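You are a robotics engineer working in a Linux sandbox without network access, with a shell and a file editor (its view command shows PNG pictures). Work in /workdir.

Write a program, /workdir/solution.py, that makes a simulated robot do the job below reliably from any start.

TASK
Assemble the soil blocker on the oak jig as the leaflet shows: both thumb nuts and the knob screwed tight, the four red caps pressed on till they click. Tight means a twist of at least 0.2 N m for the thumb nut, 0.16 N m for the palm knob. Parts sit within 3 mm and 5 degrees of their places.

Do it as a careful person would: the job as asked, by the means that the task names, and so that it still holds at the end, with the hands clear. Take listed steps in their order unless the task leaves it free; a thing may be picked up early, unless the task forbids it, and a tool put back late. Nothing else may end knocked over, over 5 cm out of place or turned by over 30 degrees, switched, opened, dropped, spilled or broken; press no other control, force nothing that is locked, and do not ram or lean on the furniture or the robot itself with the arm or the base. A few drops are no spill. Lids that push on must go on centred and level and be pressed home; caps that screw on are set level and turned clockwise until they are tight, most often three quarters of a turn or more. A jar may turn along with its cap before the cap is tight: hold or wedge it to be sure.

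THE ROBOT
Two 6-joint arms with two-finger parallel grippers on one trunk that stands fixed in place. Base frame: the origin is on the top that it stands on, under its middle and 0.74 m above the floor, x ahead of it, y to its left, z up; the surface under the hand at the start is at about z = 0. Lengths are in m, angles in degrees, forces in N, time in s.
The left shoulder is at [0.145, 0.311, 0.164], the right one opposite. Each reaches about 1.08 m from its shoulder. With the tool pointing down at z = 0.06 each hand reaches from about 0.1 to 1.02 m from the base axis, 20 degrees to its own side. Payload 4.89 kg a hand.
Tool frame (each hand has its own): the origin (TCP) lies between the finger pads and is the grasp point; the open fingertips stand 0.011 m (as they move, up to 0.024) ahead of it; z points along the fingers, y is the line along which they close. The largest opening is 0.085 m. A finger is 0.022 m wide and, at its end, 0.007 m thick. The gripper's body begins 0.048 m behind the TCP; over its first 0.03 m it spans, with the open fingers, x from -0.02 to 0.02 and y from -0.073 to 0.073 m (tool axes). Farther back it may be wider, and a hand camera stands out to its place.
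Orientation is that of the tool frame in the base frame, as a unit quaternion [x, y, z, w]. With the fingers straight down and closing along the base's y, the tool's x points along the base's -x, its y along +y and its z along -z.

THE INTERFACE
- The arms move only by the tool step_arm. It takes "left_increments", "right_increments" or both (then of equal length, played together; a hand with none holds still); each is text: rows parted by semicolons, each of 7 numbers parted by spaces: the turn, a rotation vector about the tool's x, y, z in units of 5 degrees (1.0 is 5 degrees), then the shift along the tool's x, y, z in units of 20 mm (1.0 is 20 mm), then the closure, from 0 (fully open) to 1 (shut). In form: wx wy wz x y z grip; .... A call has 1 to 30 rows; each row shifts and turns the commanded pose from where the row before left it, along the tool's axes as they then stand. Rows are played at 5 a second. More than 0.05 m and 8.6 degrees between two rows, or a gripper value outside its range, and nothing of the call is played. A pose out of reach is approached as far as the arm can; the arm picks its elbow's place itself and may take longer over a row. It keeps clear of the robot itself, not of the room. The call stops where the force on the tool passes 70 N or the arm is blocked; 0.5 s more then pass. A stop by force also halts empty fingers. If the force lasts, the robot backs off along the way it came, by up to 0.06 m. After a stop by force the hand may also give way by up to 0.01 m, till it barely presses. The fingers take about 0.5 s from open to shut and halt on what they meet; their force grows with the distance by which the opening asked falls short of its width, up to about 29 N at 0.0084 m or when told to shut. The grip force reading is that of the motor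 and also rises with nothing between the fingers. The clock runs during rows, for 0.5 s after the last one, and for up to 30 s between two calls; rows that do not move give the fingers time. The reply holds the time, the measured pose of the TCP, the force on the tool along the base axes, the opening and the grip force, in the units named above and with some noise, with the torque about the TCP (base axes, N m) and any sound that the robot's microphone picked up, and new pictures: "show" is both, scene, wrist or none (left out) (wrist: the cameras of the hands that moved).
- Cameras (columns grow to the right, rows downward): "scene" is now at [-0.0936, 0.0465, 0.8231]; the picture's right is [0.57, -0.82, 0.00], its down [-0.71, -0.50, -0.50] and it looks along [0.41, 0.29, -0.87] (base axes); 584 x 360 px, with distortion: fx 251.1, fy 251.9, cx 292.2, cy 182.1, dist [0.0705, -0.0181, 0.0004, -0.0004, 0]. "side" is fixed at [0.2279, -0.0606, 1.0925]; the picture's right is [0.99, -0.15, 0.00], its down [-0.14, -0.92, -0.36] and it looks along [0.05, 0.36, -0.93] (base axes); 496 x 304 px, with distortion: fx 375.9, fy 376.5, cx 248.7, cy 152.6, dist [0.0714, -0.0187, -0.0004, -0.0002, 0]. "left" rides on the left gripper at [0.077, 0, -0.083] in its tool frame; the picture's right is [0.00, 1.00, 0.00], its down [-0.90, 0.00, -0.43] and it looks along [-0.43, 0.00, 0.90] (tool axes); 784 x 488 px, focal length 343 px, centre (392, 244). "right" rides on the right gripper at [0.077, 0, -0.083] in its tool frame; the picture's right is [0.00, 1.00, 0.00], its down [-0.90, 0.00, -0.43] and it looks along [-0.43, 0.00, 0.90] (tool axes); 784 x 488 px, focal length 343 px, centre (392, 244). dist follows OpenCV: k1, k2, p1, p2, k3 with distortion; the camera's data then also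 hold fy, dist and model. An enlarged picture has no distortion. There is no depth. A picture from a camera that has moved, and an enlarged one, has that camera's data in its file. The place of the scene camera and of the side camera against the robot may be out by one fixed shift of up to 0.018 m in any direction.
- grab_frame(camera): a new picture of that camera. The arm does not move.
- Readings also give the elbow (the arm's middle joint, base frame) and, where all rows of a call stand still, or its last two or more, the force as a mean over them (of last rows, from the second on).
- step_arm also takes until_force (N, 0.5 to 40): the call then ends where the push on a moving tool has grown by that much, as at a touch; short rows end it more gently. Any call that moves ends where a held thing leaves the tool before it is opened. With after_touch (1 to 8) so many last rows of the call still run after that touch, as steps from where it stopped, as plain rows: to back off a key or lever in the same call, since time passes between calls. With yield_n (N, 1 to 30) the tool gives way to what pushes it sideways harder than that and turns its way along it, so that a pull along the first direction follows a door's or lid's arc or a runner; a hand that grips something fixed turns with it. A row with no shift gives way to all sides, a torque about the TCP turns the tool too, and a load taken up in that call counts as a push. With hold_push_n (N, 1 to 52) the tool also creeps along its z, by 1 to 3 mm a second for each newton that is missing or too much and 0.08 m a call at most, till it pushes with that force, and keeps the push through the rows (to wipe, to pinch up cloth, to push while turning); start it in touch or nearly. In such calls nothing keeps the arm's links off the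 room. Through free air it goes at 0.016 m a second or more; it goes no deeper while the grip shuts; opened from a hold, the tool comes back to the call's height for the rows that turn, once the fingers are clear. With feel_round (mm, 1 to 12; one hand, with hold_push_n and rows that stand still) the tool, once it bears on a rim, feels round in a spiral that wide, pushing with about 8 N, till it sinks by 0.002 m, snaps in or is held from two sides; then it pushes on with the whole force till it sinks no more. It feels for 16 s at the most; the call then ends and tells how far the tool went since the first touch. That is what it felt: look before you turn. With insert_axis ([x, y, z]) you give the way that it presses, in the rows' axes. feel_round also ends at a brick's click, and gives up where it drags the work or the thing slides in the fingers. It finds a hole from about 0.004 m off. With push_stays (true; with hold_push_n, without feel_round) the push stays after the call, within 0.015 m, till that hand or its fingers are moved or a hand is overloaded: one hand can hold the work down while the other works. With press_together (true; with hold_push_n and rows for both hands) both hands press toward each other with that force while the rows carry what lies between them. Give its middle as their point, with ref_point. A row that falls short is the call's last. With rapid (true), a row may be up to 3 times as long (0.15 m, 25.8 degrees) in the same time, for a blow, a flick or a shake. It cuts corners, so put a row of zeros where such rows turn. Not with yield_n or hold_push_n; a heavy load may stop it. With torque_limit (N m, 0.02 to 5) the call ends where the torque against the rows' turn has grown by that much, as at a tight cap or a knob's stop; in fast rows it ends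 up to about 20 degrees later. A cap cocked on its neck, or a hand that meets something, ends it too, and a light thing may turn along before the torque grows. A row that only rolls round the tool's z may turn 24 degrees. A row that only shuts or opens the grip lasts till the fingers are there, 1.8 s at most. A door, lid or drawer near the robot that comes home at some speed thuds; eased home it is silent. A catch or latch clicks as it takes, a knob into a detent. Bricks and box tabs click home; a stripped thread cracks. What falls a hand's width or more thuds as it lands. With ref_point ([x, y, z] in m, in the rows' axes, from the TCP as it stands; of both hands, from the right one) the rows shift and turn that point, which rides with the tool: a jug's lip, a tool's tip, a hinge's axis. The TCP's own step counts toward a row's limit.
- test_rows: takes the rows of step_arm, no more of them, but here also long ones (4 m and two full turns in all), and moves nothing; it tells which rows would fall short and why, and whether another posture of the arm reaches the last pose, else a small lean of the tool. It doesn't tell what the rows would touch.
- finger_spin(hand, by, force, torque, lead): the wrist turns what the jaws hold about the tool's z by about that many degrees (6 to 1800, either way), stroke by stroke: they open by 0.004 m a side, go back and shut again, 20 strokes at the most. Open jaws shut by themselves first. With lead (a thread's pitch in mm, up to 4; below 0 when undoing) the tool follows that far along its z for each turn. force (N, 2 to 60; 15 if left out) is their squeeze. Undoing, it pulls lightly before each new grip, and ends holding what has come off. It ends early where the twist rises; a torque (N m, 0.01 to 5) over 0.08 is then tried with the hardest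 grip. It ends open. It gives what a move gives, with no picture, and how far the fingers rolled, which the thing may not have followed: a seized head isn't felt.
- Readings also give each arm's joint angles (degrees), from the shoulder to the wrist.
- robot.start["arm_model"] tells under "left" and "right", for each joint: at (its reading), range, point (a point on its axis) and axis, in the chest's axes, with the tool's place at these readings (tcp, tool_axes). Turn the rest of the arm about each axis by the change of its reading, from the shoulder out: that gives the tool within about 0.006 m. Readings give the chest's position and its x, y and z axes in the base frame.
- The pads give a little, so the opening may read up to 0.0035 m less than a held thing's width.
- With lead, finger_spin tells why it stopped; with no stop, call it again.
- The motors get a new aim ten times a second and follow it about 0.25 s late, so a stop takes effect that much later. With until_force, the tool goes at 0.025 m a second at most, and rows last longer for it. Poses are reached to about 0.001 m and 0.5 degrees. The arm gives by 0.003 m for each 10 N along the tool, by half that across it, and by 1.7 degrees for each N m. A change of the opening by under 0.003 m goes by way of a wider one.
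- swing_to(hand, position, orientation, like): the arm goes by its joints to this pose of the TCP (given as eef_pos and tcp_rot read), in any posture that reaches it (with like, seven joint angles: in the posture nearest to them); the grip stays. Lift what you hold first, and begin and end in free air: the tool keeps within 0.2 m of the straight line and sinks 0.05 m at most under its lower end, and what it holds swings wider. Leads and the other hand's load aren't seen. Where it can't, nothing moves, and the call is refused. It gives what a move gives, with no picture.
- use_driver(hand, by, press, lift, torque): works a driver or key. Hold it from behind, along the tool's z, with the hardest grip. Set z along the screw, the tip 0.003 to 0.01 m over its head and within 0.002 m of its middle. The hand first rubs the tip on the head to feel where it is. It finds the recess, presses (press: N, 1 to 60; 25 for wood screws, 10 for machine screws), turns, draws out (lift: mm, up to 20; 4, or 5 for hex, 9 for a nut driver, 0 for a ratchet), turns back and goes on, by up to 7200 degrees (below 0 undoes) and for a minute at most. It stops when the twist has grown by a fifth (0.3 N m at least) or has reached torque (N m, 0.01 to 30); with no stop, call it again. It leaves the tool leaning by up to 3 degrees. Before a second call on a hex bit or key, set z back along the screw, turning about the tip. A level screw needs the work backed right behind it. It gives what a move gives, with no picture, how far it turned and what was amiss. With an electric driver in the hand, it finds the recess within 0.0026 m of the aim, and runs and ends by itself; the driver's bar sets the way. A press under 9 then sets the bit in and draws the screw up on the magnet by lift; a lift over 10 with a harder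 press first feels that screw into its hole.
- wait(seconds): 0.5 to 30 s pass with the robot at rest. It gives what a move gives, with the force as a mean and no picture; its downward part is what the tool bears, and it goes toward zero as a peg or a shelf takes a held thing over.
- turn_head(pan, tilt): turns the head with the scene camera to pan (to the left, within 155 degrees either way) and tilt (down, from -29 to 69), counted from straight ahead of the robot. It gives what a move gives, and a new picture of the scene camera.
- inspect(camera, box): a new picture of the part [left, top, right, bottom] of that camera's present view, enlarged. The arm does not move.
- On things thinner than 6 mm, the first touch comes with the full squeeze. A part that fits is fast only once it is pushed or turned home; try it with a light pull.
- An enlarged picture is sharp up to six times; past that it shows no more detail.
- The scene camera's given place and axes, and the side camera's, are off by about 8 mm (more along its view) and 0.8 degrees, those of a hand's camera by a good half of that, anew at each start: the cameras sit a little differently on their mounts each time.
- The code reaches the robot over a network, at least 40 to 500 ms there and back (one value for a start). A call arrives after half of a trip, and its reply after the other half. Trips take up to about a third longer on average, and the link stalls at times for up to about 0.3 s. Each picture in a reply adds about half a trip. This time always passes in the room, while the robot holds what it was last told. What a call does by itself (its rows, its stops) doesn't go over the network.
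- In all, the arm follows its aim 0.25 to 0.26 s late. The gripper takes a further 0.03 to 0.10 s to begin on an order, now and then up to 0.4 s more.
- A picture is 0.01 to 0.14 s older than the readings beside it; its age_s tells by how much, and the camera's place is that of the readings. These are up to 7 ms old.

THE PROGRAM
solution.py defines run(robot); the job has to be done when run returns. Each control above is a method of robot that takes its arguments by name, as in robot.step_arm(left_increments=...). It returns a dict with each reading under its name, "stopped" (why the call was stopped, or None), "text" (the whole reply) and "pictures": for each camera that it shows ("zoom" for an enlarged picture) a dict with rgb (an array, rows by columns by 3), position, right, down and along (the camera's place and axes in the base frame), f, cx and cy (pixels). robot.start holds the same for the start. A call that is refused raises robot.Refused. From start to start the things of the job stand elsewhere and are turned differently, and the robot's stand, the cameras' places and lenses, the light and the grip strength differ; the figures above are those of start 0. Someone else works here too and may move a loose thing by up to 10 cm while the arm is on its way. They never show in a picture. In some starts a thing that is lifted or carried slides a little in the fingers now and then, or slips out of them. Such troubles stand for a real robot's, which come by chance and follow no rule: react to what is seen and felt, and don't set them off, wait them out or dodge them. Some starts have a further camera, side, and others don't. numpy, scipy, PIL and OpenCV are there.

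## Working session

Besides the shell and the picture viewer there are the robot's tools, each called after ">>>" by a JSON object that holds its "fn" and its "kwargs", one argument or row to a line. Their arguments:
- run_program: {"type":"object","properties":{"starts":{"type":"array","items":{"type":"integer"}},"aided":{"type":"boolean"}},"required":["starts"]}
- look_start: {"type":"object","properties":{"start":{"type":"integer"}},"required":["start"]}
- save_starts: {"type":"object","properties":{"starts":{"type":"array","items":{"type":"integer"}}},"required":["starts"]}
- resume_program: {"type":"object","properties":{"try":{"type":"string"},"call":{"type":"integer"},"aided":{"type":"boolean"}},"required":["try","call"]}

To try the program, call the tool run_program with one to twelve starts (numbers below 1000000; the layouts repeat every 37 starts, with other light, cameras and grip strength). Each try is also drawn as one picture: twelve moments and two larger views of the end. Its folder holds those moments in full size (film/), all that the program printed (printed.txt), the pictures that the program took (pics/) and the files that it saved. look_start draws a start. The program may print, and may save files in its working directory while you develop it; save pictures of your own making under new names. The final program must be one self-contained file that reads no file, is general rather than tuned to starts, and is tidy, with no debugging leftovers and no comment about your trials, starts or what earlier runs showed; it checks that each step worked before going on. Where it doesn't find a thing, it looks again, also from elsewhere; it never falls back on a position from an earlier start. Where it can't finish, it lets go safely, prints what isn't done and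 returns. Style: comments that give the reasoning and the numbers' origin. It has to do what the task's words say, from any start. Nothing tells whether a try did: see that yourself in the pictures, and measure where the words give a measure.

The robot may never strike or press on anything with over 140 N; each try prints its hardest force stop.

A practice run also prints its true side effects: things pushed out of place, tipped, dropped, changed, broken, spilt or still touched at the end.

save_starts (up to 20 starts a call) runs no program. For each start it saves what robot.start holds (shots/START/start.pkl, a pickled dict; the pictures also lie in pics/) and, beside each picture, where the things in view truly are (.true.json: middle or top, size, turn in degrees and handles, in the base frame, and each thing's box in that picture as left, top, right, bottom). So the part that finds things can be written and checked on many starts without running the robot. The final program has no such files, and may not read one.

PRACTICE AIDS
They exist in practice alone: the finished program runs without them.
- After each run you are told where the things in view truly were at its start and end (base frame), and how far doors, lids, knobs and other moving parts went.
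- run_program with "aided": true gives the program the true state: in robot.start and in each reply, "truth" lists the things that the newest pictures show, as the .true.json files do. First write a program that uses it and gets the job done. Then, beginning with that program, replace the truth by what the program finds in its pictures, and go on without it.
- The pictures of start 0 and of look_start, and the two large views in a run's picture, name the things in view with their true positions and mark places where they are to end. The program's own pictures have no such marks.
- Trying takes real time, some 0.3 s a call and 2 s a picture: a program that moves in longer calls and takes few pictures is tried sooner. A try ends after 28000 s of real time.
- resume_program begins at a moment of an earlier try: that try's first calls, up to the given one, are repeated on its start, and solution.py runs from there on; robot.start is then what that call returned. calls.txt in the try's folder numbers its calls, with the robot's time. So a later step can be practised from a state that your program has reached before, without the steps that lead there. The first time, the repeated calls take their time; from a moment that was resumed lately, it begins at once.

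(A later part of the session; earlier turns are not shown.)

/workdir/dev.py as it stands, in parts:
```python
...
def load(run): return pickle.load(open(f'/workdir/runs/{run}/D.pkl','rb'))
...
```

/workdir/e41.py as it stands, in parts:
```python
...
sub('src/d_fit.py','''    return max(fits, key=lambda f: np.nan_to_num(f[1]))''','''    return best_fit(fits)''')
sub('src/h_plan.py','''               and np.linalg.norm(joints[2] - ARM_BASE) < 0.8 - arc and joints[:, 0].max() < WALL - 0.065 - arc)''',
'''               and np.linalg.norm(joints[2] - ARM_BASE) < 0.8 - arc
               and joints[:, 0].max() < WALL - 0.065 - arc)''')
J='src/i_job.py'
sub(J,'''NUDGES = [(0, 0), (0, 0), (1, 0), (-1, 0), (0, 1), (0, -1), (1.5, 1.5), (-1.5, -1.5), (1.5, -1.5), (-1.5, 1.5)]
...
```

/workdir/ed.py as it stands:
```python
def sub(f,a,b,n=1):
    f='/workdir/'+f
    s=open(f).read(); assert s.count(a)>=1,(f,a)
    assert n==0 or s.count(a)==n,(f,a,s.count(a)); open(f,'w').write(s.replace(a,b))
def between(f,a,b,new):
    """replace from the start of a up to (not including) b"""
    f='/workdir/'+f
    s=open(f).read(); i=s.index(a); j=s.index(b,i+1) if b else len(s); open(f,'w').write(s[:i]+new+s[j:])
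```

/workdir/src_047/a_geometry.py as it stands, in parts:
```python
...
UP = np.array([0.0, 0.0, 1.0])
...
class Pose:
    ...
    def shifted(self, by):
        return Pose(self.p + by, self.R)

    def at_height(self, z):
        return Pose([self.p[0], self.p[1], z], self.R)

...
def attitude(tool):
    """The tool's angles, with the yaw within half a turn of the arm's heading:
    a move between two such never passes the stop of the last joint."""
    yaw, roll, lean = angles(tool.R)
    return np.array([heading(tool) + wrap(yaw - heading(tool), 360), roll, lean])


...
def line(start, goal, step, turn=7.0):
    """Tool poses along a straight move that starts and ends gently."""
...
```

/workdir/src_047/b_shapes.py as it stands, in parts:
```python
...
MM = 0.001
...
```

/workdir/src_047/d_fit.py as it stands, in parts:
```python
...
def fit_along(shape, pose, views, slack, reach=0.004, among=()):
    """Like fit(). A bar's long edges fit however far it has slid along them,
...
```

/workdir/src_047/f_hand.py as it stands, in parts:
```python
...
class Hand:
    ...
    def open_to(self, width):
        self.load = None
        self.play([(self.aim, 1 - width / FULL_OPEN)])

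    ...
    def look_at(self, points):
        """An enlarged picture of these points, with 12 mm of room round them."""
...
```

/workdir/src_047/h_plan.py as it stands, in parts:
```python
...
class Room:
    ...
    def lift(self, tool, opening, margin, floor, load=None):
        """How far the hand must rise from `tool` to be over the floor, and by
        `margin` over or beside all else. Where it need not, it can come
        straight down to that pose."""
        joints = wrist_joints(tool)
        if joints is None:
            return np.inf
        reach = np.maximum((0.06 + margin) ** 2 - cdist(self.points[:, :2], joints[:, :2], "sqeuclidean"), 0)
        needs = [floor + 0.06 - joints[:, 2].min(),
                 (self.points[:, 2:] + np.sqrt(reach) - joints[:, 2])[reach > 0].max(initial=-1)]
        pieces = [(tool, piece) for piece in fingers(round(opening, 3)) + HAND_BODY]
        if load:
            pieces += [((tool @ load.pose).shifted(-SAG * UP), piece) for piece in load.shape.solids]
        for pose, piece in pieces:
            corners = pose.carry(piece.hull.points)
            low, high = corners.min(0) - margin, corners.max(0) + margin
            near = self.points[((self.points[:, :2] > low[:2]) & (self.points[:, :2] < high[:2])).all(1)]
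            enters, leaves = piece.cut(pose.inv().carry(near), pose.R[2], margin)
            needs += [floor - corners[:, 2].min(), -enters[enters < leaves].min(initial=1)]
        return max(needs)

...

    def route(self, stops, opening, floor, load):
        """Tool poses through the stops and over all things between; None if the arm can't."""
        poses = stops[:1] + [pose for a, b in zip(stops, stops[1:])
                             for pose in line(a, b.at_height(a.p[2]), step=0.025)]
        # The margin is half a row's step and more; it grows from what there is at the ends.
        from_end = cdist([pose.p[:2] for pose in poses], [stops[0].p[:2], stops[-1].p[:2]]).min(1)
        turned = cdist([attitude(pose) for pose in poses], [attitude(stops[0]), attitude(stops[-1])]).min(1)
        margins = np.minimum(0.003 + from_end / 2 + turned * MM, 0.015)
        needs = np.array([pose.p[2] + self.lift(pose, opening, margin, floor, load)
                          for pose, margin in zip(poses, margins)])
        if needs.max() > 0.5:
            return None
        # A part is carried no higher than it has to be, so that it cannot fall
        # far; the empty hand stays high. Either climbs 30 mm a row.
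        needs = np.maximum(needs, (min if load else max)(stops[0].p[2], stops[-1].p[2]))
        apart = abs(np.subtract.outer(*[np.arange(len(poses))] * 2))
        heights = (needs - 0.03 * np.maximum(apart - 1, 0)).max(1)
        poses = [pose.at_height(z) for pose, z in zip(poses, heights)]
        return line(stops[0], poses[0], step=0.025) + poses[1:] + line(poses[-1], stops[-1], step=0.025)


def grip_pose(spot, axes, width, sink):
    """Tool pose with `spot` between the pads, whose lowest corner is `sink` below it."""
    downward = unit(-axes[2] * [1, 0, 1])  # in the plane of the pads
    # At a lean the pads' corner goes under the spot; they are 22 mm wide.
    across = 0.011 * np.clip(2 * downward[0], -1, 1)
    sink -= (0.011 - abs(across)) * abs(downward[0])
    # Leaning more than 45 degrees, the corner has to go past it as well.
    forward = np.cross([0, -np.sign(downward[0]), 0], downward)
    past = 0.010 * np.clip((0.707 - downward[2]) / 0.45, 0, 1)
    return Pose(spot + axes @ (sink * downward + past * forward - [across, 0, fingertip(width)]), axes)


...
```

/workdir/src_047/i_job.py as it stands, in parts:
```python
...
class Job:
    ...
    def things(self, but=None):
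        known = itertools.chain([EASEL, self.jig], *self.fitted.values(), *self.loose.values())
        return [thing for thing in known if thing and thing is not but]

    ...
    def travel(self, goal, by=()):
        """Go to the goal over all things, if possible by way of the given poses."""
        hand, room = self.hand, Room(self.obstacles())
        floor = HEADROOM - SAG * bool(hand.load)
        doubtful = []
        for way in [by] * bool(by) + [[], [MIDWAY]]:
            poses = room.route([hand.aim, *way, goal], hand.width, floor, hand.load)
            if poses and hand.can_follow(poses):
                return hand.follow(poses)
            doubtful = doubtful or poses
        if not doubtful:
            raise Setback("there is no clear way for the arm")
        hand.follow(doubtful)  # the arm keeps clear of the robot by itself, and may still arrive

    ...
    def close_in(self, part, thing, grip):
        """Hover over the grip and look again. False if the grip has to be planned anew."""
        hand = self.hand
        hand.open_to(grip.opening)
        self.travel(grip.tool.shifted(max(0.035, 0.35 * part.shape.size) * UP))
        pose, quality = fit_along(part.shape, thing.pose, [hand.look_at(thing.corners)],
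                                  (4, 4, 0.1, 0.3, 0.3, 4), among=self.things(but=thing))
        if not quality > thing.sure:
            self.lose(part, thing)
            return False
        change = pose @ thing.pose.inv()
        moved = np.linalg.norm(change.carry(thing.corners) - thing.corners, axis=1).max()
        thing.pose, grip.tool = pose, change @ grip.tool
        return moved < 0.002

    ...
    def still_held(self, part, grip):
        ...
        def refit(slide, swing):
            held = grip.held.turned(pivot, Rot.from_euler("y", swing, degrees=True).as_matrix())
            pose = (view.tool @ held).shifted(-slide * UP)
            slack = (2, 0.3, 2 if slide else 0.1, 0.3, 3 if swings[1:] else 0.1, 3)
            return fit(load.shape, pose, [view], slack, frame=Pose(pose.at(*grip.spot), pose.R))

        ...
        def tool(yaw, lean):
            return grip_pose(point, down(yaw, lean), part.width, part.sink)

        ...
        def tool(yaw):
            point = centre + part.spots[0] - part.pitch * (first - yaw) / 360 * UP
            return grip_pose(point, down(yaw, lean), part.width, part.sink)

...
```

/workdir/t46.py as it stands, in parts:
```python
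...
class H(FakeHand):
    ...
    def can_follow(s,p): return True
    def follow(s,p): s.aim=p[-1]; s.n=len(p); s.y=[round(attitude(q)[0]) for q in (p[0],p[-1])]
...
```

```bash
cd /workdir && cat src/0_head.py src/f_hand.py src/g_parts.py && cat t49.py ed.py h1.py harness.py trace.py
```

```text
"""Assemble the four-cell soil blocker on its jig, in the leaflet's order.

The left hand does all the work, and its camera all the seeing.

- Pictures from ten poses calibrate the camera's mount and show the jig and the
  parts, which are found by fitting models of their edges.
- Each part is looked at again from just above, gripped, checked in the fingers
  and lowered by touch onto its seat, which is measured on what it goes onto.
  A last look has to show it there.
- Nuts and knob are screwed down stroke by stroke till the wrist measures the
  twist that is asked for. Caps are pushed till they are heard to click.
- A part that has been moved or has slipped is searched for and taken as it
  lies, by way of a free place on the bench if it has to be turned over.

Lengths are in metres and in the base frame, where nothing else is said.
"""
import functools
import itertools
from dataclasses import dataclass

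import cv2
import numpy as np
from scipy import ndimage
from scipy.optimize import least_squares
from scipy.spatial import ConvexHull
from scipy.spatial.distance import cdist
from scipy.spatial.transform import Rotation as Rot


# -------------------------------------------------------------------- hand
MIDWAY = Pose([0.42, 0.28, 0.3], down(0))  # where the wrist is free to turn either way


class Dropped(Exception):
    """The held part has left the fingers."""


class Setback(Exception):
    """One try at a step failed; another may still work."""


class Hand:
    """The left hand: moves to poses, feels, and takes calibrated pictures."""

    def __init__(self, robot):
        self.robot = robot
        self.mount = np.zeros(6)
        self.bias = np.zeros(3)  # where the camera's data put the TCP, less its reading
        self.load = None         # the held thing, with its pose in the tool frame
        self.clicked = False
        self.read(robot.start)
        self.aim = self.pose     # the commanded pose, which rows count from
        self.closure = 1 - min(self.width / FULL_OPEN, 1)

    def read(self, reply):
        self.pose = Pose(reply["left_eef_pos"], Rot.from_quat(reply["left_tcp_rot"]).as_matrix())
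        self.force = np.array(reply.get("left_mean force", reply["left_contact_force"]))
        self.moment = np.array(reply["left_moment"])
        self.width = float(np.clip(reply["left_width"], 0, FULL_OPEN))
        self.stopped = reply["stopped"]
        self.clicked |= any(line.startswith("heard") and ("snap" in line or "click" in line)
                            for line in reply["text"].splitlines())

    def rows(self, path):
        """The text for (pose, closure) points, and the poses that it commands."""
        rows, aims = [], [self.aim]
        for pose, closure in path:
            # The robot rounds rows to 0.01 degrees and 0.1 mm. Rounding
            # here lets each row make up what the one before it lost.
            step = aims[-1].inv() @ pose
            turn = Rot.from_matrix(step.R).as_rotvec(degrees=True).round(2)
            shift = step.p.round(4)
            rows.append(" ".join(f"{v:.4f}" for v in (*turn / 5, *shift / 0.02, closure)))
            aims.append(aims[-1] @ Pose(shift, Rot.from_rotvec(turn, degrees=True).as_matrix()))
        return ";".join(rows), aims

    def play(self, path, still=0, **options):
        """Go through (pose, closure) points, one row each. False if stopped early."""
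        path = list(path) + [path[-1]] * still
        while path:
            rows, aims = self.rows(path[:30])
            least = max(self.width - 0.004, 0.003)  # without the part, the pads may still meet a rod
            self.read(self.robot.step_arm(left_increments=rows, **options))
            self.aim = self.command_left(aims) if self.stopped else aims[-1]
            self.closure = path[:30][-1][1]
            path = [] if self.stopped else path[30:]
            if self.load and (self.width < least or "left the tool" in (self.stopped or "")):
                self.load = None
                raise Dropped()
        return not self.stopped

    def command_left(self, poses):
        """A stop by torque leaves the command at the measured pose; any other
        leaves it on the path, as far as the tool got."""
        if "torque" in self.stopped:
            return self.pose
        fine = [between(a, b, t) for a, b in zip(poses, poses[1:]) for t in np.linspace(0, 1, 21)]
        return min(fine, key=lambda q: np.linalg.norm(q.p - self.pose.p)
                   + 0.1 * np.linalg.norm(turn_between(q.R, self.pose.R)))

    def can_follow(self, poses):
        """Whether the robot itself says that the arm can go through these poses."""
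        some = poses[::-(len(poses) // 15 + 1)][::-1]
        rows, _ = self.rows([(pose, self.closure) for pose in some])
        return "every row is in reach" in self.robot.test_rows(left_increments=rows)["text"]

    def reaches(self, goal):
        """Whether the hand can come down to this pose, directly or by way of the middle."""
        above = goal.shifted(0.06 * UP)
        for stops in ([self.aim, above], [self.aim, MIDWAY, above]):
            poses = [pose for a, b in zip(stops, stops[1:]) for pose in line(a, b, step=1.0, turn=120.0)]
            if self.can_follow(poses + [goal]):
                return True
        return False

    def move(self, goal, step=0.035):
        self.follow(line(self.aim, goal, step))

    def follow(self, poses):
        """Go through the poses in free air."""
        goal = poses[-1]
        self.play([(pose, self.closure) for pose in poses], still=1)
        # The joints stick by about 1 mm and 0.1 degrees; a larger gap means
        # that the command is no longer where it was thought to be.
        if (np.linalg.norm(self.pose.p - self.aim.p) > 0.003
                or np.linalg.norm(turn_between(self.pose.R, self.aim.R)) > 0.007):
            self.aim = self.pose
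        if (np.linalg.norm(self.pose.p - goal.p) > 0.01
                or np.linalg.norm(turn_between(self.pose.R, goal.R)) > 0.05):
            raise Setback(f"the hand did not get to its goal ({self.stopped or 'out of reach'})")

    def settle(self, goal, within, tip=(0, 0, 0), length=0.0):
        """Go to the goal till a tool point, and all within `length` of it, is
        no more than `within` beside its place.

        The joints stick by about half a millimetre, anew after each move, and
        keep that error on the way straight down. So the hand bobs until the
        error happens to be small, and takes only part of it for a lasting one.
        """
        self.move(goal, step=0.015)
        for _ in range(10):
            miss = goal.at(*tip) - self.pose.at(*tip)
            twist = turn_between(self.pose.R, goal.R)[2]
            if np.hypot(*miss[:2]) + length * abs(twist) < within:
                break
            aim = self.aim.shifted(0.4 * miss * [1, 1, 0])
            if length * abs(twist) > within / 2:
                aim = aim.turned(aim.at(*tip), spin(0.4 * twist))
            if np.linalg.norm(aim.p - goal.p) > 0.004:
                break  # something holds the hand; it is not to be forced
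            self.play([(aim.shifted(0.004 * UP), self.closure), (aim, self.closure)])

    def feel(self, way, force, step=0.003):
        """Shift by `way` until the push grows by `force`. True if it did."""
        count = max(1, int(np.ceil(np.linalg.norm(way) / step)))
        poses = [self.aim.shifted(way * (k + 1) / count) for k in range(count)]
        return not self.play([(pose, self.closure) for pose in poses], until_force=force)

    def lower_to(self, height, force, step=0.003):
        """Go straight down till the TCP is at this height or the push grows by `force`."""
        return self.feel(UP * (height - self.pose.p[2]), force, step)

    def open_to(self, width):
        self.load = None
        self.play([(self.aim, 1 - width / FULL_OPEN)])

    def shut(self):
        self.play([(self.aim, 1.0)], still=1)

    def look(self):
        picture = self.robot.grab_frame(camera="left")["pictures"]["left"]
        return View(picture, self.width, self.mount, self.bias)

    def look_at(self, points):
        """An enlarged picture of these points, with 12 mm of room round them."""
        seen = (self.pose @ CAMERA @ mount_pose(self.mount)).inv().carry(points)
        depth = np.maximum(seen[:, 2:], 0.05)
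        low, high = (PICTURE / 2 + FOCAL_LENGTH * (seen[:, :2] + room) / depth for room in (-0.012, 0.012))
        low, high = low.min(0).clip(0, PICTURE), high.max(0).clip(0, PICTURE)
        half = PICTURE / 2 * np.clip(((high - low) / PICTURE).max(), 1 / 6, 1)  # sharp up to 6 times
        if half[0] > 0.45 * PICTURE[0]:
            return self.look()
        middle = np.clip((low + high) / 2, half, PICTURE - half)
        box = [int(v) for v in (*(middle - half), *(middle + half))]
        picture = self.robot.inspect(camera="left", box=box)["pictures"]["zoom"]
        return View(picture, self.width, self.mount, self.bias)


# ------------------------------------------------------------------- parts
@dataclass(eq=False)
class Part:
    """How a kind of part is handled. Heights are of its foot over the bench, in m."""
    shape: Shape
    count: int
    rest: float               # on its stand
    gates: tuple              # where it meets the tips or the rim that it has to pass
    seat: float               # in the finished blocker
    width: float              # between the pads
    opening: float            # of the fingers, to go round it
    release: float            # of the fingers, to leave it among the rods
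    spots: tuple              # where the pads may hold it, best first
    sink: float               # how far the pads reach below that spot
    lean: float               # of the tool against its axis, by choice
    play: float               # how true the hand is set for it: half of what its seat allows
    push: float = 4.0         # the most that it is pushed with on the way down (N)
    lies: tuple = (0,)        # tilts at which it can rest (degrees); it is laid down at one of the first two
    reversible: bool = False  # the same upside down
    thread: float = 0.0       # how far it screws down from where it first rests
    pitch: float = 0.0
    turning: float = 0.0      # the tool's lean while it screws it down
    tight: float = 0.0        # the twist that the task asks for (N m)


RIM, STUD_TIP, ROD_TOP = 0.095, 0.125, 0.1995
# In the leaflet's order. A lean of 25 degrees has the camera looking straight
# down; 45 keeps the hand clear of the rod next to a nut. The guide bar is held
# off its middle so that the camera passes beyond the last rod. The mould and the
# nuts are steered in by chamfers, which takes a firmer push than the others need.
PARTS = [
    Part(MOULD, 1, rest=0.0, gates=(0.066,), seat=0.020, width=0.054, opening=0.085, release=0.075,
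         spots=((0, 0, 0.064),), sink=0.011, lean=10, play=0.001, push=9),
    Part(EJECTOR, 4, rest=0.006, gates=(RIM - 0.010,), seat=0.058, width=0.008, opening=0.036,
         release=0.026, spots=tuple((0, 0, z * MM) for z in range(123, 26, -12)), sink=0.014, lean=25,
         play=0.0007, lies=(23, 98.7, 0)),
    Part(GUIDE_BAR, 1, rest=0.014, gates=(ROD_TOP, STUD_TIP), seat=0.105, width=0.024, opening=0.034,
         release=0.032, spots=((-PITCH * MM, 0, 0.005),), sink=0.0045, lean=0, play=0.0009,
         reversible=True),
    Part(NUT, 2, rest=0.008, gates=(STUD_TIP,), seat=0.115, width=0.025, opening=0.04, release=0.033,
         spots=((0, 0, 0.007), (0, 0, 0.013)), sink=0.005, lean=45, play=0.0004, push=10,
         lies=(0, 90, 180), thread=0.006, pitch=0.001, turning=80, tight=0.2),
    Part(SPRING, 4, rest=0.008, gates=(ROD_TOP,), seat=0.115, width=0.0143, opening=0.03, release=0.026,
         spots=((0, 0, 0.05), (0, 0, 0.033)), sink=0.014, lean=25, play=0.0006, lies=(0, 90),
         reversible=True),
    Part(PRESS_BAR, 1, rest=0.014, gates=(ROD_TOP,), seat=0.180, width=0.024, opening=0.034, release=0.034,
         spots=((0, 0, 0.005),), sink=0.0045, lean=10, play=0.0008),
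    Part(CAP, 4, rest=0.008, gates=(ROD_TOP,), seat=0.191, width=0.0157, opening=0.03, release=0.023,
         spots=((0, 0, 0.007), (0, 0, 0.013)), sink=0.0045, lean=25, play=0.0004, lies=(0, 90, 138, 180)),
    Part(KNOB, 1, rest=0.0, gates=(0.202,), seat=0.190, width=0.0415, opening=0.06, release=0.052,
         spots=((0, 0, 0.036),), sink=0.009, lean=25, play=0.0004, lies=(0, 71, 90, 180),
         thread=0.0077, pitch=0.00125, turning=25, tight=0.16),
]
PART = {part.shape: part for part in PARTS}


def lying(shape, tilt, floor=0.0):
    """The shape's pose when it rests on a level floor at this tilt."""
    pose = Pose([0, 0, 0], Rot.from_euler("x", tilt, degrees=True).as_matrix())
    return pose.at_height(floor - pose.carry(shape.corners)[:, 2].min())


def twins(shape, pose, step=15, reversible=False):
    """The poses in which the shape is the same as at `pose`."""
    over = Pose(2 * shape.middle * UP, np.diag([1, -1, -1]))
    for pose in [pose, pose @ over][:1 + reversible]:
        first = 0.0
        if not shape.period:  # count from where its y is level, or along the base's y
            first = np.arctan2(pose.R[2, 1], pose.R[2, 0]) if 10 < pose.tilt < 170 else -pose.yaw
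        for turn in np.radians(np.arange(0, 360, shape.period or step)):
            yield pose @ Pose([0, 0, 0], spin(first + turn))


def poses_about(point, part):
    """The ways in which a part may rest that looks like a round lump at this point."""
    shape, poses = part.shape, []
    for tilt in part.lies:
        lie = lying(shape, tilt)
        centre = lie.at(*shape.middle)
        if shape.size < 0.06 or tilt == 0 and shape is SPRING:
            for yaw in np.arange(0, 360 if tilt % 180 else shape.period or 1, 20):
                pose = Pose(point, spin(np.radians(yaw))) @ lie.shifted(-centre)
                poses.append(pose.at_height(max(pose.p[2], lie.p[2])))
    return poses


def clashes(thing, other):
    """Whether the two cannot both be where they are thought to be."""
    if other.shape is thing.shape and np.linalg.norm(other.middle - thing.middle) < 0.007:
        return True
    hollow = other.shape in (JIG, MOULD)
    return not hollow and (other.gap(thing.skin) < -0.002).mean() > 0.2


def recognise(part, guesses, views, among):
    """The pose near one of the guesses at which the part fits the views best, and its quality."""
    shape = part.shape

    def refined(guess, slack, reach, method=fit):
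        pose, quality = method(shape, guess, views, slack, reach, among=among)
        skin = pose.carry(shape.skin)
        if (np.isnan(quality) or skin[:, 2].min() < -0.005 or not colours_agree(shape, pose, views)
                or any(clashes(Thing(shape, pose), other) for other in among)):
            return pose, 0.0
        # A few edges fit by chance, so most of the part has to be in the pictures.
        return pose, quality * min(np.mean([view.shows(skin) for view in views]) / 0.7, 1)

    # A wide search would be caught by the bright streaks along an ejector's rod.
    reach = 0.002 if shape is EJECTOR else 0.008 if shape.size > 0.06 else 0.004
    pose, _ = best_fit(refined(guess, (6, 6, 6, 10, 10, 10), reach) for guess in guesses)
    rolls = np.radians((0, 10, -10, 20, -20) if shape is EJECTOR else (0,))
    pose, quality = best_fit(refined(pose @ Pose([0, 0, 0], spin(roll)), (4, 4, 4, 5, 5, 5),
                                     min(reach, 0.004), fit_along) for roll in rolls)
    # A tilt that moves its far end by under 3.5 mm is more likely the fit's error.
    error = min((pose.tilt - tilt for tilt in (*part.lies, 180)), key=abs)
    if shape.size < 0.1 and abs(np.radians(error)) * shape.size < 0.0035:
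        turn = Rot.from_rotvec(np.radians(error) * unit(np.cross(pose.R[:, 2], UP)))
        return refined(pose.turned(pose.at(*shape.middle), turn.as_matrix()), (3, 3, 3, 0, 0, 3), 0.004)
    return pose, quality


from dev import *
j=job_at('047_start38',416)
for p,a in (([417,318.7,41.4],(78.6,-15,15)),([421.8,316.4,43.4],(77.9,-15,15)),([419.9,315.4,59.8],(77.9,-15,15))):
    tool=Pose(np.array(p)/1000,Rot.from_euler('ZXY',a,degrees=True).as_matrix()@down(0))
    print(angles(tool.R),heading(tool)); J=wrist_joints(tool); print(J*1000)
    for t in j.things():
        d=cdist(t.skin,J).min(0)*1000
        if d.min()<130: print('  ',t.shape.name,t.pose.p*1000,d)
def sub(f,a,b,n=1):
    f='/workdir/'+f
    s=open(f).read(); assert s.count(a)>=1,(f,a)
    assert n==0 or s.count(a)==n,(f,a,s.count(a)); open(f,'w').write(s.replace(a,b))
def between(f,a,b,new):
    """replace from the start of a up to (not including) b"""
    f='/workdir/'+f
    s=open(f).read(); i=s.index(a); j=s.index(b,i+1) if b else len(s); open(f,'w').write(s[:i]+new+s[j:])

SEED = 3; TIGHTEN = False
def DROPS(start): return {'mould': 0.2, 'ejector': 0.15, 'guide bar': 0.15, 'thumb nut': 0.5, 'spring': 0.25, 'press bar': 0.25, 'cap': 0.5, 'knob': 0.6}
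def LAST(start): return 'knob'


# ======== practice harness (never part of the final program): the program itself lets go of parts on the way
import os, re, random as _random
_start = int((re.findall(r'start(\d+)', os.getcwd()) or [0])[-1]); _rng = _random.Random(SEED * 1000 + _start)
_log('cwd', os.getcwd(), 'start', _start)
_H = {'armed': None, 'done': set()}
_hstep = Job.step
def _hs(s, part, k):
    key = (part.shape.name, k); _H['key'] = key
    if key not in _H['done']:
        _H['done'].add(key); _H['armed'] = None
        if _rng.random() < DROPS(_start).get(part.shape.name, 0):
            _H['armed'] = _rng.choice(['lift'] + ['travel'] * 8 + ['descent'])
    return _hstep(s, part, k)
Job.step = _hs
_hplay = Hand.play
def _hp(s, path, still=0, **o):
    f = sys._getframe(1); names = []
    while f and len(names) < 6: names.append(f.f_code.co_name); f = f.f_back
    phase = 'lift' if 'pick' in names and 'move' in names else 'travel' if 'travel' in names and 'insert' in names else 'descent' if 'thread_on' in names and 'feel' in names else None
    if not (s.load and phase and phase == _H['armed']): return _hplay(s, path, still, **o)
    _H['armed'] = None; path = list(path); n = _rng.randrange(len(path) if phase != 'descent' else min(len(path), 3))
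    load, s.load = s.load, None; ajar = max(0, 1 - (s.width + 0.004) / FULL_OPEN)
    _hplay(s, path[:n] + [(p, ajar) for p, _ in (path[n:] + path[-1:] * 2)[:2]], **o)
    _hplay(s, [(s.aim, ajar)], still=2); _hplay(s, [(s.aim, 1.0)], still=1)
    _log('HARNESS DROP', _H['key'], phase, n, len(path), 'from', s.pose.at(*load.middle) * 1000)
    raise Dropped()
Hand.play = _hp
_htighten = Job.tighten
def _ht(s, part, thing):
    if TIGHTEN: return _htighten(s, part, thing)
Job.tighten = _ht
_hassemble = Job.assemble
def _ha(s):
    _rng.seed(SEED * 100000 + int(sum(s.robot.start['left_eef_pos']) * 1e4)); s.survey(); gone = set()
    for part in PARTS:
        for k in range(s.done[part], part.count):
            s.failed = []
            try: ok = not (part.shape in (SPRING, CAP) and k in gone) and any(s.attempt(part, k) for _ in range(4))
            except Stuck as e: _log('STUCK', e); ok = False
            if not ok:
                _log('HARNESS GIVES UP', part.shape.name, k); print('gave up', part.shape.name, k)
                if part.shape in (MOULD, GUIDE_BAR, PRESS_BAR): return
                if part.shape is EJECTOR: gone.add(k)
                if s.last_seen is None and s.loose[part] and s.loose[part][0].pose.tilt > 10: s.loose[part].append(s.loose[part].pop(0))
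                s.last_seen = None
                if len(s.fitted[part]) == k:
                    x = {4: CELLS, 2: [STUD, -STUD], 1: [0]}[part.count][k]
                    s.fitted[part].append(Thing(part.shape, s.jig.pose @ Pose([x * MM, 0, part.seat])))
            s.done[part] += 1
        if part.shape.name == LAST(_start): return
Job.assemble = _ha
_hfeel = Hand.feel
def _hf(s, *a, **k):
    if sys._getframe(1).f_code.co_name == 'fit_part' and _rng.random() < 0.25:
        _log('HARNESS leaves the cap unpressed'); return True
    return _hfeel(s, *a, **k)
Hand.feel = _hf


# ======== development tracing (never part of the final program)
import pickle, time, sys, resource
np.set_printoptions(suppress=True, precision=1, linewidth=200)
_LOG = open('log.txt', 'w'); _S = {'t': 0, 'n': 0, 'views': [], 'truth': [], 'calls': 0}
def _log(*a):
    print(f"[{_S['t']:6.0f} c{_S['calls']}]", *a, file=_LOG, flush=True)
def _fmt(p): return f'{p.p*1000} y{np.degrees(p.yaw):.1f} t{p.tilt:.1f}'
_TN = {'mould': 'four-cell mould', 'cap': 'push cap', 'knob': 'palm knob', 'rod': 'ejector'}
def _true(shape, pose):
    c = pose.at(*shape.middle); T = [t for t in _S['truth'] if t['name'] == _TN.get(shape.name, shape.name)]
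    if not T: return ''
    t = min(T, key=lambda t: np.linalg.norm(np.array(t['centre']) - c))
    return f"true {np.array(t['centre'])*1000} foot {t['foot_top_z'][0]*1000:.0f} y{t['yaw']} t{t['tilt']}"
class _Robot:
    def __init__(s, r): s._r = r; s.start = r.start; s.Refused = r.Refused
    def __getattr__(s, name):
        f = getattr(s._r, name)
        def call(**k):
            _S['calls'] += 1
            r = f(**k); _S['t'] = r.get('time', _S['t'])
            if r.get('truth'): _S['truth'] = r['truth']
            extra = [l for l in r['text'].split('\n') if not l.startswith(('time', 'left', 'right', 'chest', 'head'))]
            if name == 'step_arm' and extra: _log('   step:', np.array(r['left_eef_pos'])*1000, r['left_contact_force'], r['left_width'], ' '.join(extra)[:100])
            if name == 'test_rows' and 'every row is in reach' not in r['text']: _log('   test:', r['text'][:150].replace('\n', ' '))
            return r
        return call
_view_init = View.__init__
def _vi(s, picture, opening, mount, bias):
    _view_init(s, picture, opening, mount, bias); s.n = _S['n']; _S['n'] += 1
    d = {k: v for k, v in picture.items() if k != 'rgb'}; d['png'] = cv2.imencode('.png', s.rgb)[1]; d['opening'] = opening; d['mount'] = mount; d['bias'] = bias; d['t'] = _S['t']
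    pickle.dump(d, _VF); _VF.flush()
_VF = open('views.pkl', 'wb'); _FF = open('fits.pkl', 'wb')
View.__init__ = _vi
_fit = fit
def fit(shape, pose, views, slack, reach=0.004, frame=None, among=()):
    p, q = _fit(shape, pose, views, slack, reach, frame, among)
    who = sys._getframe(1).f_code.co_name
    pickle.dump(dict(who=who, shape=shape.name, start=(pose.p, pose.R), end=(p.p, p.R), q=q, views=[v.n for v in views], slack=slack, frame=frame and (frame.p, frame.R), among=[(t.shape.name, t.pose.p, t.pose.R) for t in among], true=_true(shape, p)), _FF); _FF.flush()
    if who == 'fit_along': who = sys._getframe(2).f_code.co_name
    if who not in ('<listcomp>', 'spot', 'take_stock', 'gone', 'refined') and not (who == 'refit' and sys._getframe(2).f_code.co_name != 'still_held' or who == 'refit' and 'quality' in sys._getframe(2).f_locals):
        _log(f'  fit {who} {shape.name} v{views[-1].n} q{q:.2f} {_fmt(p)} d{(p.at(*shape.middle)-pose.at(*shape.middle))*1000}', _true(shape, p))
    return p, q
def _wrap(cls, name, after=None):
    f = getattr(cls, name)
    def g(s, *a, **k):
        tag = ' '.join(x.shape.name if hasattr(x, 'shape') and hasattr(x.shape, 'name') else str(x) for x in a if isinstance(x, (Part, int)))
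        _log(name, tag); t = time.process_time()
        try: r = f(s, *a, **k)
        except Exception as e:
            _log(' !', name, repr(e)); raise
        if after: _log('  ->', after(s, r, *a))
        return r
    setattr(cls, name, g)
def _stock(s, r, *a): return f'jig {_fmt(s.jig.pose)} ' + ' '.join(f'{p.shape.name}:{len(s.loose[p])}' for p in PARTS)
_wrap(Job, 'step'); _wrap(Job, 'take_stock', _stock); _wrap(Job, 'search', lambda s, r, p: [_fmt(t.pose) for t in s.loose[p]]); _wrap(Job, 'set_down'); _wrap(Job, 'examine', lambda s, r, p, t, l=None, e=(): f"{r} v{_S['n']-1} q{_S.get('q', 0):.2f} " + (f'lump {len(l)} {l.mean(0)*1000} ' if l is not None else '') + (f'mid {t.middle*1000} t{t.pose.tilt:.1f} ' + _true(p.shape, t.pose) if t.pose else '')); _wrap(Job, 'press_home')
_wrap(Job, 'pick', lambda s, r, p, t, g: f'{r} tool {angles(g.tool.R)} kind {g.kind} w {s.hand.width}')
_wrap(Job, 'insert', lambda s, r, p, g, seat: s.hand.load and f'tool {angles(s.hand.pose.R)} off {((s.hand.pose @ s.hand.load.pose).p - seat.p - p.thread*UP)*1000} click {s.hand.clicked}')
_wrap(Job, 'strokes', lambda s, r, *a: r); _wrap(Job, 'tighten', lambda s, r, p, t: ' '.join(_S.pop('tw', [])) + _fmt(t.pose) + ' ' + _true(p.shape, t.pose))
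_rec = recognise
def recognise(*a):
    p, q = _rec(*a); _S['q'] = q
    pickle.dump(dict(who='recognise', shape=a[0].shape.name, start=(p.p, p.R), end=(p.p, p.R), q=q + 1, views=[v.n for v in a[2]]), _FF); _FF.flush()
    return p, q
_ci = Job.close_in
def _ciw(s, part, thing, grip):
    _log(f'  grip {angles(grip.tool.R)} {grip.kind} open {grip.opening:.3f} cpu {time.process_time():.0f} rss {resource.getrusage(0).ru_maxrss // 1024}'); return _ci(s, part, thing, grip)
Job.close_in = _ciw
_sh = Job.still_held
def _shw(s, part, grip):
    r = _sh(s, part, grip); L = s.hand.load.pose
    _log('  held', r, 'slid', (L.at(*grip.spot) - grip.held.at(*grip.spot)) @ grip.held.R * 1000, 'turn', np.degrees(turn_between(grip.held.R, L.R) @ grip.held.R)); return r
Job.still_held = _shw
_play = Hand.play
def _pl(s, path, still=0, **o):
    r = _play(s, path, still, **o)
    if sys._getframe(1).f_code.co_name == 'settle':
        L = sys._getframe(1).f_locals; _S.setdefault('settle', []).append(f"{L['miss'][0]*1000:.1f},{L['miss'][1]*1000:.1f},{np.degrees(L['twist']):.2f}")
    elif _S.get('settle'): _log('   settle', ' '.join(_S.pop('settle')))
    if sys._getframe(1).f_code.co_name == 'tighten':
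        L = sys._getframe(1).f_locals; tw = s.moment[2] + np.cross(s.pose.p - L['centre'], s.force)[2]
        if path[-1][1] == 1: _S.setdefault('tw', []).append(f"{tw:.2f}" + ('!' if s.stopped else '')); _S['f'] = s.width
        elif _S.get('tw'):
            T = _S.pop('tw')
            if len(T) > 1 or len(L['peaks']) % 8 == 2: _log(f"   stroke {len(L['peaks'])-1}", *T, f"f {_S['f']} open {tw:.2f} c {L['centre']*1000}")
    return r
Hand.play = _pl
def _state(s):
    h = s.hand; T = lambda D: [[(t.pose.p, t.pose.R) for t in D[p]] for p in PARTS]
    return dict(jig=(s.jig.pose.p, s.jig.pose.R), loose=T(s.loose), fitted=T(s.fitted), done=[s.done[p] for p in PARTS], spare=s.spare and (s.spare.p, s.spare.R), stands=[(t.shape.name, t.pose.p, t.pose.R) for t in s.stands], backdrop=(0, s.backdrop.wood, np.packbits(s.backdrop.plain)), last_seen=s.last_seen,
                mount=h.mount, bias=h.bias, aim=(h.aim.p, h.aim.R), closure=h.closure, calls=_S['calls'], width=h.width, pose=(h.pose.p, h.pose.R))
_SF = open('states.pkl', 'wb'); _step = Job.step
def _st(s, part, k):
    pickle.dump(_state(s), _SF); _SF.flush()
    if globals().get('STOP') == (part.shape.name, k): raise Setback.__base__('stop here')
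    return _step(s, part, k)
Job.step = _st
def _restore(s):
    import base64
    d = pickle.loads(base64.b64decode(RESUME)); h = s.hand
    s.jig, s.spare, s.last_seen = Thing(JIG, Pose(*d['jig'])), d['spare'] and Pose(*d['spare']), d['last_seen']
    s.stands = [Thing({x.name: x for x in (TRAY, RACK, TRESTLE)}[n], Pose(p, R)) for n, p, R in d['stands']]
    b = s.backdrop = Backdrop.__new__(Backdrop); b.height, b.wood = d['backdrop'][:2]; b.plain = np.unpackbits(d['backdrop'][2])[:SPACE[0] * SPACE[1]].reshape(SPACE[:2])
    for i, p in enumerate(PARTS):
        s.loose[p] = [Thing(p.shape, Pose(*q)) for q in d['loose'][i]]; s.fitted[p] = [Thing(p.shape, Pose(*q)) for q in d['fitted'][i]]; s.done[p] = d['done'][i]
    h.mount, h.bias, h.aim, h.closure, h.width, h.pose = d['mount'], d['bias'], Pose(*d['aim']), d['closure'], d['width'], Pose(*d['pose']); _S['calls'] = d['calls']
_hinit = Hand.__init__
def _hi(s, robot):
    if 'left_eef_pos' in robot.start: return _hinit(s, robot)
    s.robot, s.load, s.clicked, s.stopped = robot, None, False, None
Hand.__init__ = _hi
_run = run
def run(robot):
    if globals().get('RESUME'): Job.survey = _restore
    try: _run(_Robot(robot))
    except Exception:
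        import traceback; _log('CRASH', traceback.format_exc()); print('CRASH')
    _log('end', 'cpu', time.process_time())
_att = Job.attempt
def _attw(s, *a):
    try: return _att(s, *a)
    except (Stuck, Setback): raise
    except Exception:
        import traceback; _log('CRASH', traceback.format_exc()); raise
Job.attempt = _attw
```

```bash
cd /workdir && cat > e60.py <<'EOF'
from ed import *
between('src/h_plan.py', '    def route(self', 'def grip_pose', '''    def routes(self, stops, opening, floor, load):
        """Lists of tool poses through the stops and over all things between, best first."""
        poses = stops[:1] + [pose for a, b in zip(stops, stops[1:])
                             for pose in line(a, b.at_height(a.p[2]), step=0.025)]
        # The margin is half a row's step and more; it grows from what there is at the ends.
        from_end = cdist([pose.p[:2] for pose in poses], [stops[0].p[:2], stops[-1].p[:2]]).min(1)
        turned = cdist([attitude(pose) for pose in poses], [attitude(stops[0]), attitude(stops[-1])]).min(1)
        margins = np.minimum(0.003 + from_end / 2 + turned * MM, 0.015)
        needs = np.array([pose.p[2] + self.lift(pose, opening, margin, floor, load)
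                          for pose, margin in zip(poses, margins)])
        if needs.max() > 0.5:
            return
        # By choice a part is carried low, so that it cannot fall far, and the
        # empty hand stays high. Either climbs 30 mm a row.
        ends = stops[0].p[2], stops[-1].p[2]
        apart = abs(np.subtract.outer(*[np.arange(len(poses))] * 2))
        for least in [max(ends), np.linspace(*ends, len(poses)), min(ends)][::-1 if load else 1]:
            heights = (np.maximum(needs, least) - 0.03 * np.maximum(apart - 1, 0)).max(1)
            way = [pose.at_height(z) for pose, z in zip(poses, heights)]
            yield line(stops[0], way[0], step=0.025) + way[1:] + line(way[-1], stops[-1], step=0.025)


''')
sub('src/i_job.py', '''            poses = room.route([hand.aim, *way, goal], hand.width, floor, hand.load)
            if poses and hand.can_follow(poses):
                return hand.follow(poses)
            doubtful = doubtful or poses
''', '''            for poses in room.routes([hand.aim, *way, goal], hand.width, floor, hand.load):
                if hand.can_follow(poses):
                    return hand.follow(poses)
                doubtful = doubtful or poses
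''')
sub('src/h_plan.py', '''        reach = np.maximum((0.06 + margin) ** 2 - cdist(self.points[:, :2], joints[:, :2], "sqeuclidean"), 0)
''', '''        # The housings are drums of up to 60 mm radius, with their rims 80 mm from their middles.
        reach = np.maximum((0.08 + margin) ** 2 - cdist(self.points[:, :2], joints[:, :2], "sqeuclidean"), 0)
''')
sub('src/i_job.py', '''        hand.open_to(grip.opening)
        self.travel(grip.tool.shifted(max(0.035, 0.35 * part.shape.size) * UP))
        pose, quality = fit_along(part.shape, thing.pose, [hand.look_at(thing.corners)],
                                  (4, 4, 0.1, 0.3, 0.3, 4), among=self.things(but=thing))
''', '''        hand.open_to(grip.opening)
        try:
            self.travel(grip.tool.shifted(max(0.035, 0.35 * part.shape.size) * UP))
        except Setback:
            self.failed.append(grip)
            raise
        slack = (4, 4, 0.1, 0.3, 0.3, 4 * (part.shape.size > 0.06))  # one picture shows a small part's turn poorly
        pose, quality = fit_along(part.shape, thing.pose, [hand.look_at(thing.corners)], slack,
                                  among=self.things(but=thing))
''')
sub('src/i_job.py', '''            slack = (2, 0.3, 2 if slide else 0.1, 0.3, 3 if swings[1:] else 0.1, 3)
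''', '''            slack = (2, 0.3, 2 if slide else 0.1, 0.3, 3 if swings[1:] else 0.1, 3 * bool(load.shape.period))
''')
EOF
python e60.py; cat t46.py; cat src/d_fit.py; grep -n "Shape(" -A3 src/b_shapes.py | head -90
```

```text
from dev import *
class H(FakeHand):
    load=None; width=0.03
    def can_follow(s,p): return True
    def follow(s,p): s.aim=p[-1]; s.n=len(p); s.y=[round(attitude(q)[0]) for q in (p[0],p[-1])]
for run in sys.argv[1].split(','):
    S=stream(f'runs/{run}/states.pkl'); j=job_at(run,S[0]['calls']); h=j.hand=H(); h.aim=Pose([0.4,0.36,0.24],down(-90,5)); out=[]
    for part in PARTS:
        for k in range(part.count):
            if not j.loose[part]: continue
            x={4:CELLS,2:[STUD,-STUD],1:[0]}[part.count][k]; seat=j.jig.pose@Pose([x*MM,0,part.seat]); t=j.loose[part][0]
            g=choose_grip(part,t,[seat],j.obstacles(),h.reaches); assert g,(run,part.shape.name)
            h.load=None; h.width=g.opening; j.travel(g.tool.shifted(0.035*UP)); n1=h.n
            j.loose[part].remove(t); h.load=Thing(part.shape,g.held); h.width=part.width
            twin,_=choose_seat(part,g.held,[seat],j.things(),h.reaches); j.carry_to(twin.at_height(part.gates[0]+0.024)@g.held.inv())
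            j.fitted[part].append(Thing(part.shape,twin))
            a=angles(g.tool.R); out.append(f"{part.shape.name[:2]}{a.round().astype(int).tolist()}>{h.y[1]}"+(f"s{g.kind[-1]*1000:.0f}o{g.opening*1000:.0f}" if (g.kind[-1],g.opening)!=(part.sink,part.opening) else '')+(f"r{g.kind[0]}" if g.kind[0] else ''))
            if part.thread: out.append(str([int(v) for v in j.strokes(part,j.fitted[part][-1])]))
    print(run[9:],' '.join(out).replace(', ',','),flush=True)
# ----------------------------------------------------------------- fitting
def match_edges(shape, pose, view, reach, among):
    """Look across each of the shape's edges, up to `reach` (m), for it in the picture.

    Returns the edge points, the normals of the planes of sight through what
    was found, how clear each find is (0 for none), the size of a pixel there
    and how long a piece of edge each point stands for, as it is seen.
    """
    points, along, outward, kind = shape.edges_from(pose.inv().carry(view.p))
    points, along, outward = pose.carry(points), along @ pose.R.T, outward @ pose.R.T
    seen = view.shows(points)
    for thing in among:
        seen[seen] = ~thing.hides(points[seen], view.p)
    points, along, outward, kind = points[seen], along[seen], outward[seen], kind[seen]
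    if not len(points):
        return points, points, kind, kind, kind
    pixel = view.depth(points) / view.f
    spots = view.project(points)
    tangent = view.project(points + along / 2) - view.project(points - along / 2)
    length, tangent = np.linalg.norm(tangent, axis=1) * pixel, unit(tangent)
    normal = tangent[:, ::-1] * [-1, 1]
    normal *= np.sign(((view.project(points + 1e-4 * outward) - spots) * normal).sum(1))[:, None]
    # A wide search uses a blurred picture, where fine texture is gone.
    span = max(reach / np.median(pixel), 2.0)
    level = int(np.clip(np.log2(span / 3), 0, 4))
    step = 2 ** level / 2
    offsets = step * np.arange(-int(span / step) - 6, int(span / step) + 7)
    line = spots[:, None] + offsets[:, None] * normal[:, None]
    profile = sum(view.sample(line + k * step * tangent[:, None], level) for k in (-3, 0, 3)) / 3
    # Scaled so that a sharp step reads as its height in log colour.
    slope = ndimage.gaussian_filter1d(profile, 2, axis=1, order=1) * 6
    contrast = np.sqrt((slope ** 2).mean(2)) if shape.tint is None else -slope @ shape.tint
    width = max(2.0, 0.0006 / np.median(pixel) / step)  # a wall's top is 1.3 mm wide
    contrast[kind == RIDGE] = -3 * width ** 2 * ndimage.gaussian_filter1d(
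        profile[kind == RIDGE].mean(2), width, axis=1, order=2)
    peak = np.zeros(contrast.shape, bool)
    peak[:, 1:-1] = (contrast[:, 1:-1] >= contrast[:, :-2]) & (contrast[:, 1:-1] > contrast[:, 2:])
    appeal = np.sqrt(contrast.clip(0)) * peak * (abs(offsets) <= span) * np.exp(-(offsets / span) ** 2)
    rows, best = np.arange(len(points)), appeal.argmax(1).clip(1, len(offsets) - 2)
    a, b, c = (contrast[rows, best + k] for k in (-1, 0, 1))
    shift = offsets[best] + step * ((a - c) / np.minimum(2 * (a - 2 * b + c), -1e-9)).clip(-1, 1)
    found = spots + shift[:, None] * normal
    planes = unit(np.cross(view.ray(found), view.ray(found + tangent)))
    # Wood grain reaches a contrast of about 0.05, a part's edge 0.2 and more.
    clear = np.clip((b - 0.04) / 0.12, 0, 1) * (appeal[rows, best] > 0)
    return points, planes, clear, pixel, length


def fit(shape, pose, views, slack, reach=0.004, frame=None, among=()):
    """Move the shape until its edges lie on those in the pictures.

    `slack` is how far off the pose may be along and about the axes of `frame`
    (mm, degrees; by default upright at the shape's middle). The things `among`
    may hide some of it. Returns the pose and its quality: the share of the
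    edges in sight that the pictures confirm, or nan if it is out of sight.
    """
    middle = pose.at(*shape.middle)
    frame = frame or Pose(middle)
    among = [thing for thing in among if thing.gap(middle[None])[0] < shape.size / 2 + 0.06]
    freedom = np.kron(np.eye(2), frame.R) * np.r_[np.array(slack[:3]) * MM, np.radians(slack[3:])]
    start, amount = pose, np.zeros(6)
    reaches = [reach] * 2 + [r for r in (0.004, 0.002, 0.001, 0.001, 0.0006) if r <= reach]
    for reach in reaches:
        matches = [match_edges(shape, pose, view, reach, among) for view in views]
        eyes = np.vstack([np.tile(view.p, (len(m[0]), 1)) for view, m in zip(views, matches)])
        points, planes, clear, pixel, length = (np.concatenate(column) for column in zip(*matches))
        if len(points) < 12:
            return start, np.nan
        points = pose.inv().carry(points)
        noise = np.maximum(0.4 * pixel, max(0.0002, reach / 4))
        for _ in range(4):
            placed = pose.carry(points)
            miss = ((placed - eyes) * planes).sum(1)
            pivot = frame.p + freedom[:3] @ amount
            slope = np.c_[planes, np.cross(placed - pivot, planes)] @ freedom
            # Neighbouring samples err alike, so all together count as 30.
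            weight = clear / (noise ** 2 + miss ** 2) * 30 * length / length.sum()
            amount -= np.linalg.solve(slope.T * weight @ slope + np.eye(6),
                                      slope.T @ (weight * miss) + amount)
            shift, turn = np.split(freedom @ amount, 2)
            pose = start.turned(frame.p, Rot.from_rotvec(turn).as_matrix()).shifted(shift)
    miss = ((pose.carry(points) - eyes) * planes).sum(1)
    return pose, np.average(clear * (abs(miss) < np.maximum(pixel, 0.0004)), weights=length)


def best_fit(fits):
    """Of (pose, quality) pairs the one with the highest quality."""
    return max(fits, key=lambda found: np.nan_to_num(found[1]))


def fit_along(shape, pose, views, slack, reach=0.004, among=()):
    """Like fit(). A bar's long edges fit however far it has slid along them,
    so unless its holes and ends fit as well, other places on its line are tried."""
    fits = [fit(shape, pose, views, slack, reach, among=among)]
    if shape in (GUIDE_BAR, PRESS_BAR) and FAINT < fits[0][1] < 0.85:
        fits += [fit(shape, fits[0][0] @ Pose([slide, 0, 0]), views, slack, among=among)
                 for slide in np.arange(-0.049, 0.05, 0.007)]
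    return best_fit(fits)


def colours_agree(shape, pose, views):
    """False where an outline fits, but the colours within it show that it is a mistake."""
    def colours(view, points):
        points = pose.carry(points)
        return view.sample(view.project(points)[None])[0, view.shows(points)]

    if shape is GUIDE_BAR:  # it is bare steel; the press bar, of the same section, is green
        red, green, _ = np.vstack([colours(view, shape.skin) for view in views]).T
        return (green - red > 0.2).mean() < 0.25
    votes = 0
    if shape is CAP:  # its open end is about 0.9 darker in the middle, its shut end is not
        for view, (z, side) in itertools.product(views, ((0, -1), (15, 1))):
            inner, outer = (colours(view, turned((z, radius)) * MM)[:, 0] for radius in (2.5, 6))
            if side * unit(view.p - pose.p) @ pose.R[:, 2] > 0.4 and len(inner) and len(outer):
                votes += side * (inner.mean() - outer.mean() + 0.35)
    return votes >= 0


127:JIG = Shape("jig", 66, 180, [block(272, 90, 0, 20)]
128-            + [np.r_[block(47.5, 47.5, 20, 61, x), block(40, 40, 61, 66, x)] for x in CELLS],
129-            [hole(block(15, 15, 66, 66, x)[[0, 2, 6, 4]]) for x in CELLS], spacing=8)
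130:MOULD = Shape("mould", 75, 180, [block(30, 24, 82, 85, x) for x in (-119, 119)]
131-              + [turned((85, 3), (103, 3), (105, 2), x=x) for x in (-STUD, STUD)],
132-              [ridge((-101, y, 75), (101, y, 75)) for y in (-26.05, 26.05)]
133-              + [ridge((x, -24, 75), (x, 24, 75)) for x in (-102.9, -PITCH, 0, PITCH, 102.9)],
--
135:EJECTOR = Shape("ejector", 12, 90, [block(46.5, 46.5, 10, 12), turned((12, 3.95), *ROD_TIP)],
136-                bulk=[block(12, 12, 0, 10)])
137:ROD = Shape("rod", 141, 0, [turned((132, 3.95), *ROD_TIP)], [bore(2, 141.3)], spacing=2)
138:GUIDE_BAR = Shape("guide bar", 10, 180, [block(268, 24, 0, 10)],
139-                  [bore(r, z, x, face) for z, face in ((10, UP), (0, -UP))
140-                   for x, r in [(x, 5) for x in CELLS] + [(-STUD, 3.8), (STUD, 3.8)]], spacing=5)
141:PRESS_BAR = Shape("press bar", 10, 180, [block(190, 24, 0, 10), turned((10, 3.9), (22, 3.9))],
142-                  [bore(5, z, x, face) for z, face in ((10, UP), (0, -UP)) for x in CELLS], spacing=8)
143:NUT = Shape("thumb nut", 14, 0,
144-            [turned((0, 6.5), (4, 6.5)), turned((4, 12.45), (4.3, 12.75), (13.4, 12.75), (14, 12.15))],
145-            [bore(3.5, 14), bore(12.15, 14), bore(3.5, 0, face=-UP)])
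146:SPRING = Shape("spring", 65, 0, [turned((0.5, 6.85), (65.5, 6.85))], tint=DARK)
147:CAP = Shape("cap", 12, 0, [turned((0, 7.9), (12.4, 7.9), (15, 5))], tint=RED, spacing=2)
148:KNOB = Shape("knob", 42, 0, [turned((0, 11.5), (23.5, 11.5)), turned((23.5, 11.5), (29.6, 18)),
149-                             turned((29.6, 20.75), (42.3, 20.75), (45, 14), (46, 5))], tint=DARK)
150-# The wooden stands: of the small parts, from the caps' middle; of the ejectors; of the bars.
151:TRAY = Shape("tray", 8, 360, [block(279, 119, 0, 8, x=28.5)]
152-             + [block(7, 7, 8, 38, x, y) for x in (85.5, 142.5) for y in (-32, 32)])
153:RACK = Shape("rack", 16, 90, [block(150, 150, 0, 16)])
154:TRESTLE = Shape("trestle", 14, 180, [block(100, 12, 0, 8)] + [block(12, 110, 0, 14, x) for x in (-51, 51)])
155-
156-SEEN = 0.55  # a true fit mostly has a quality of 0.7 and more, a chance one under 0.4
157-FAINT = 0.3  # bright steel that mirrors the wood round it shows less
--
190:EASEL = Thing(Shape("easel", 0, 0, [np.r_[block(190, 430, 0, 0), block(90, 430, 290, 290, x=50)]],
191-                    spacing=50), Pose([0.645, -0.043, 0]))
192-
193-
```

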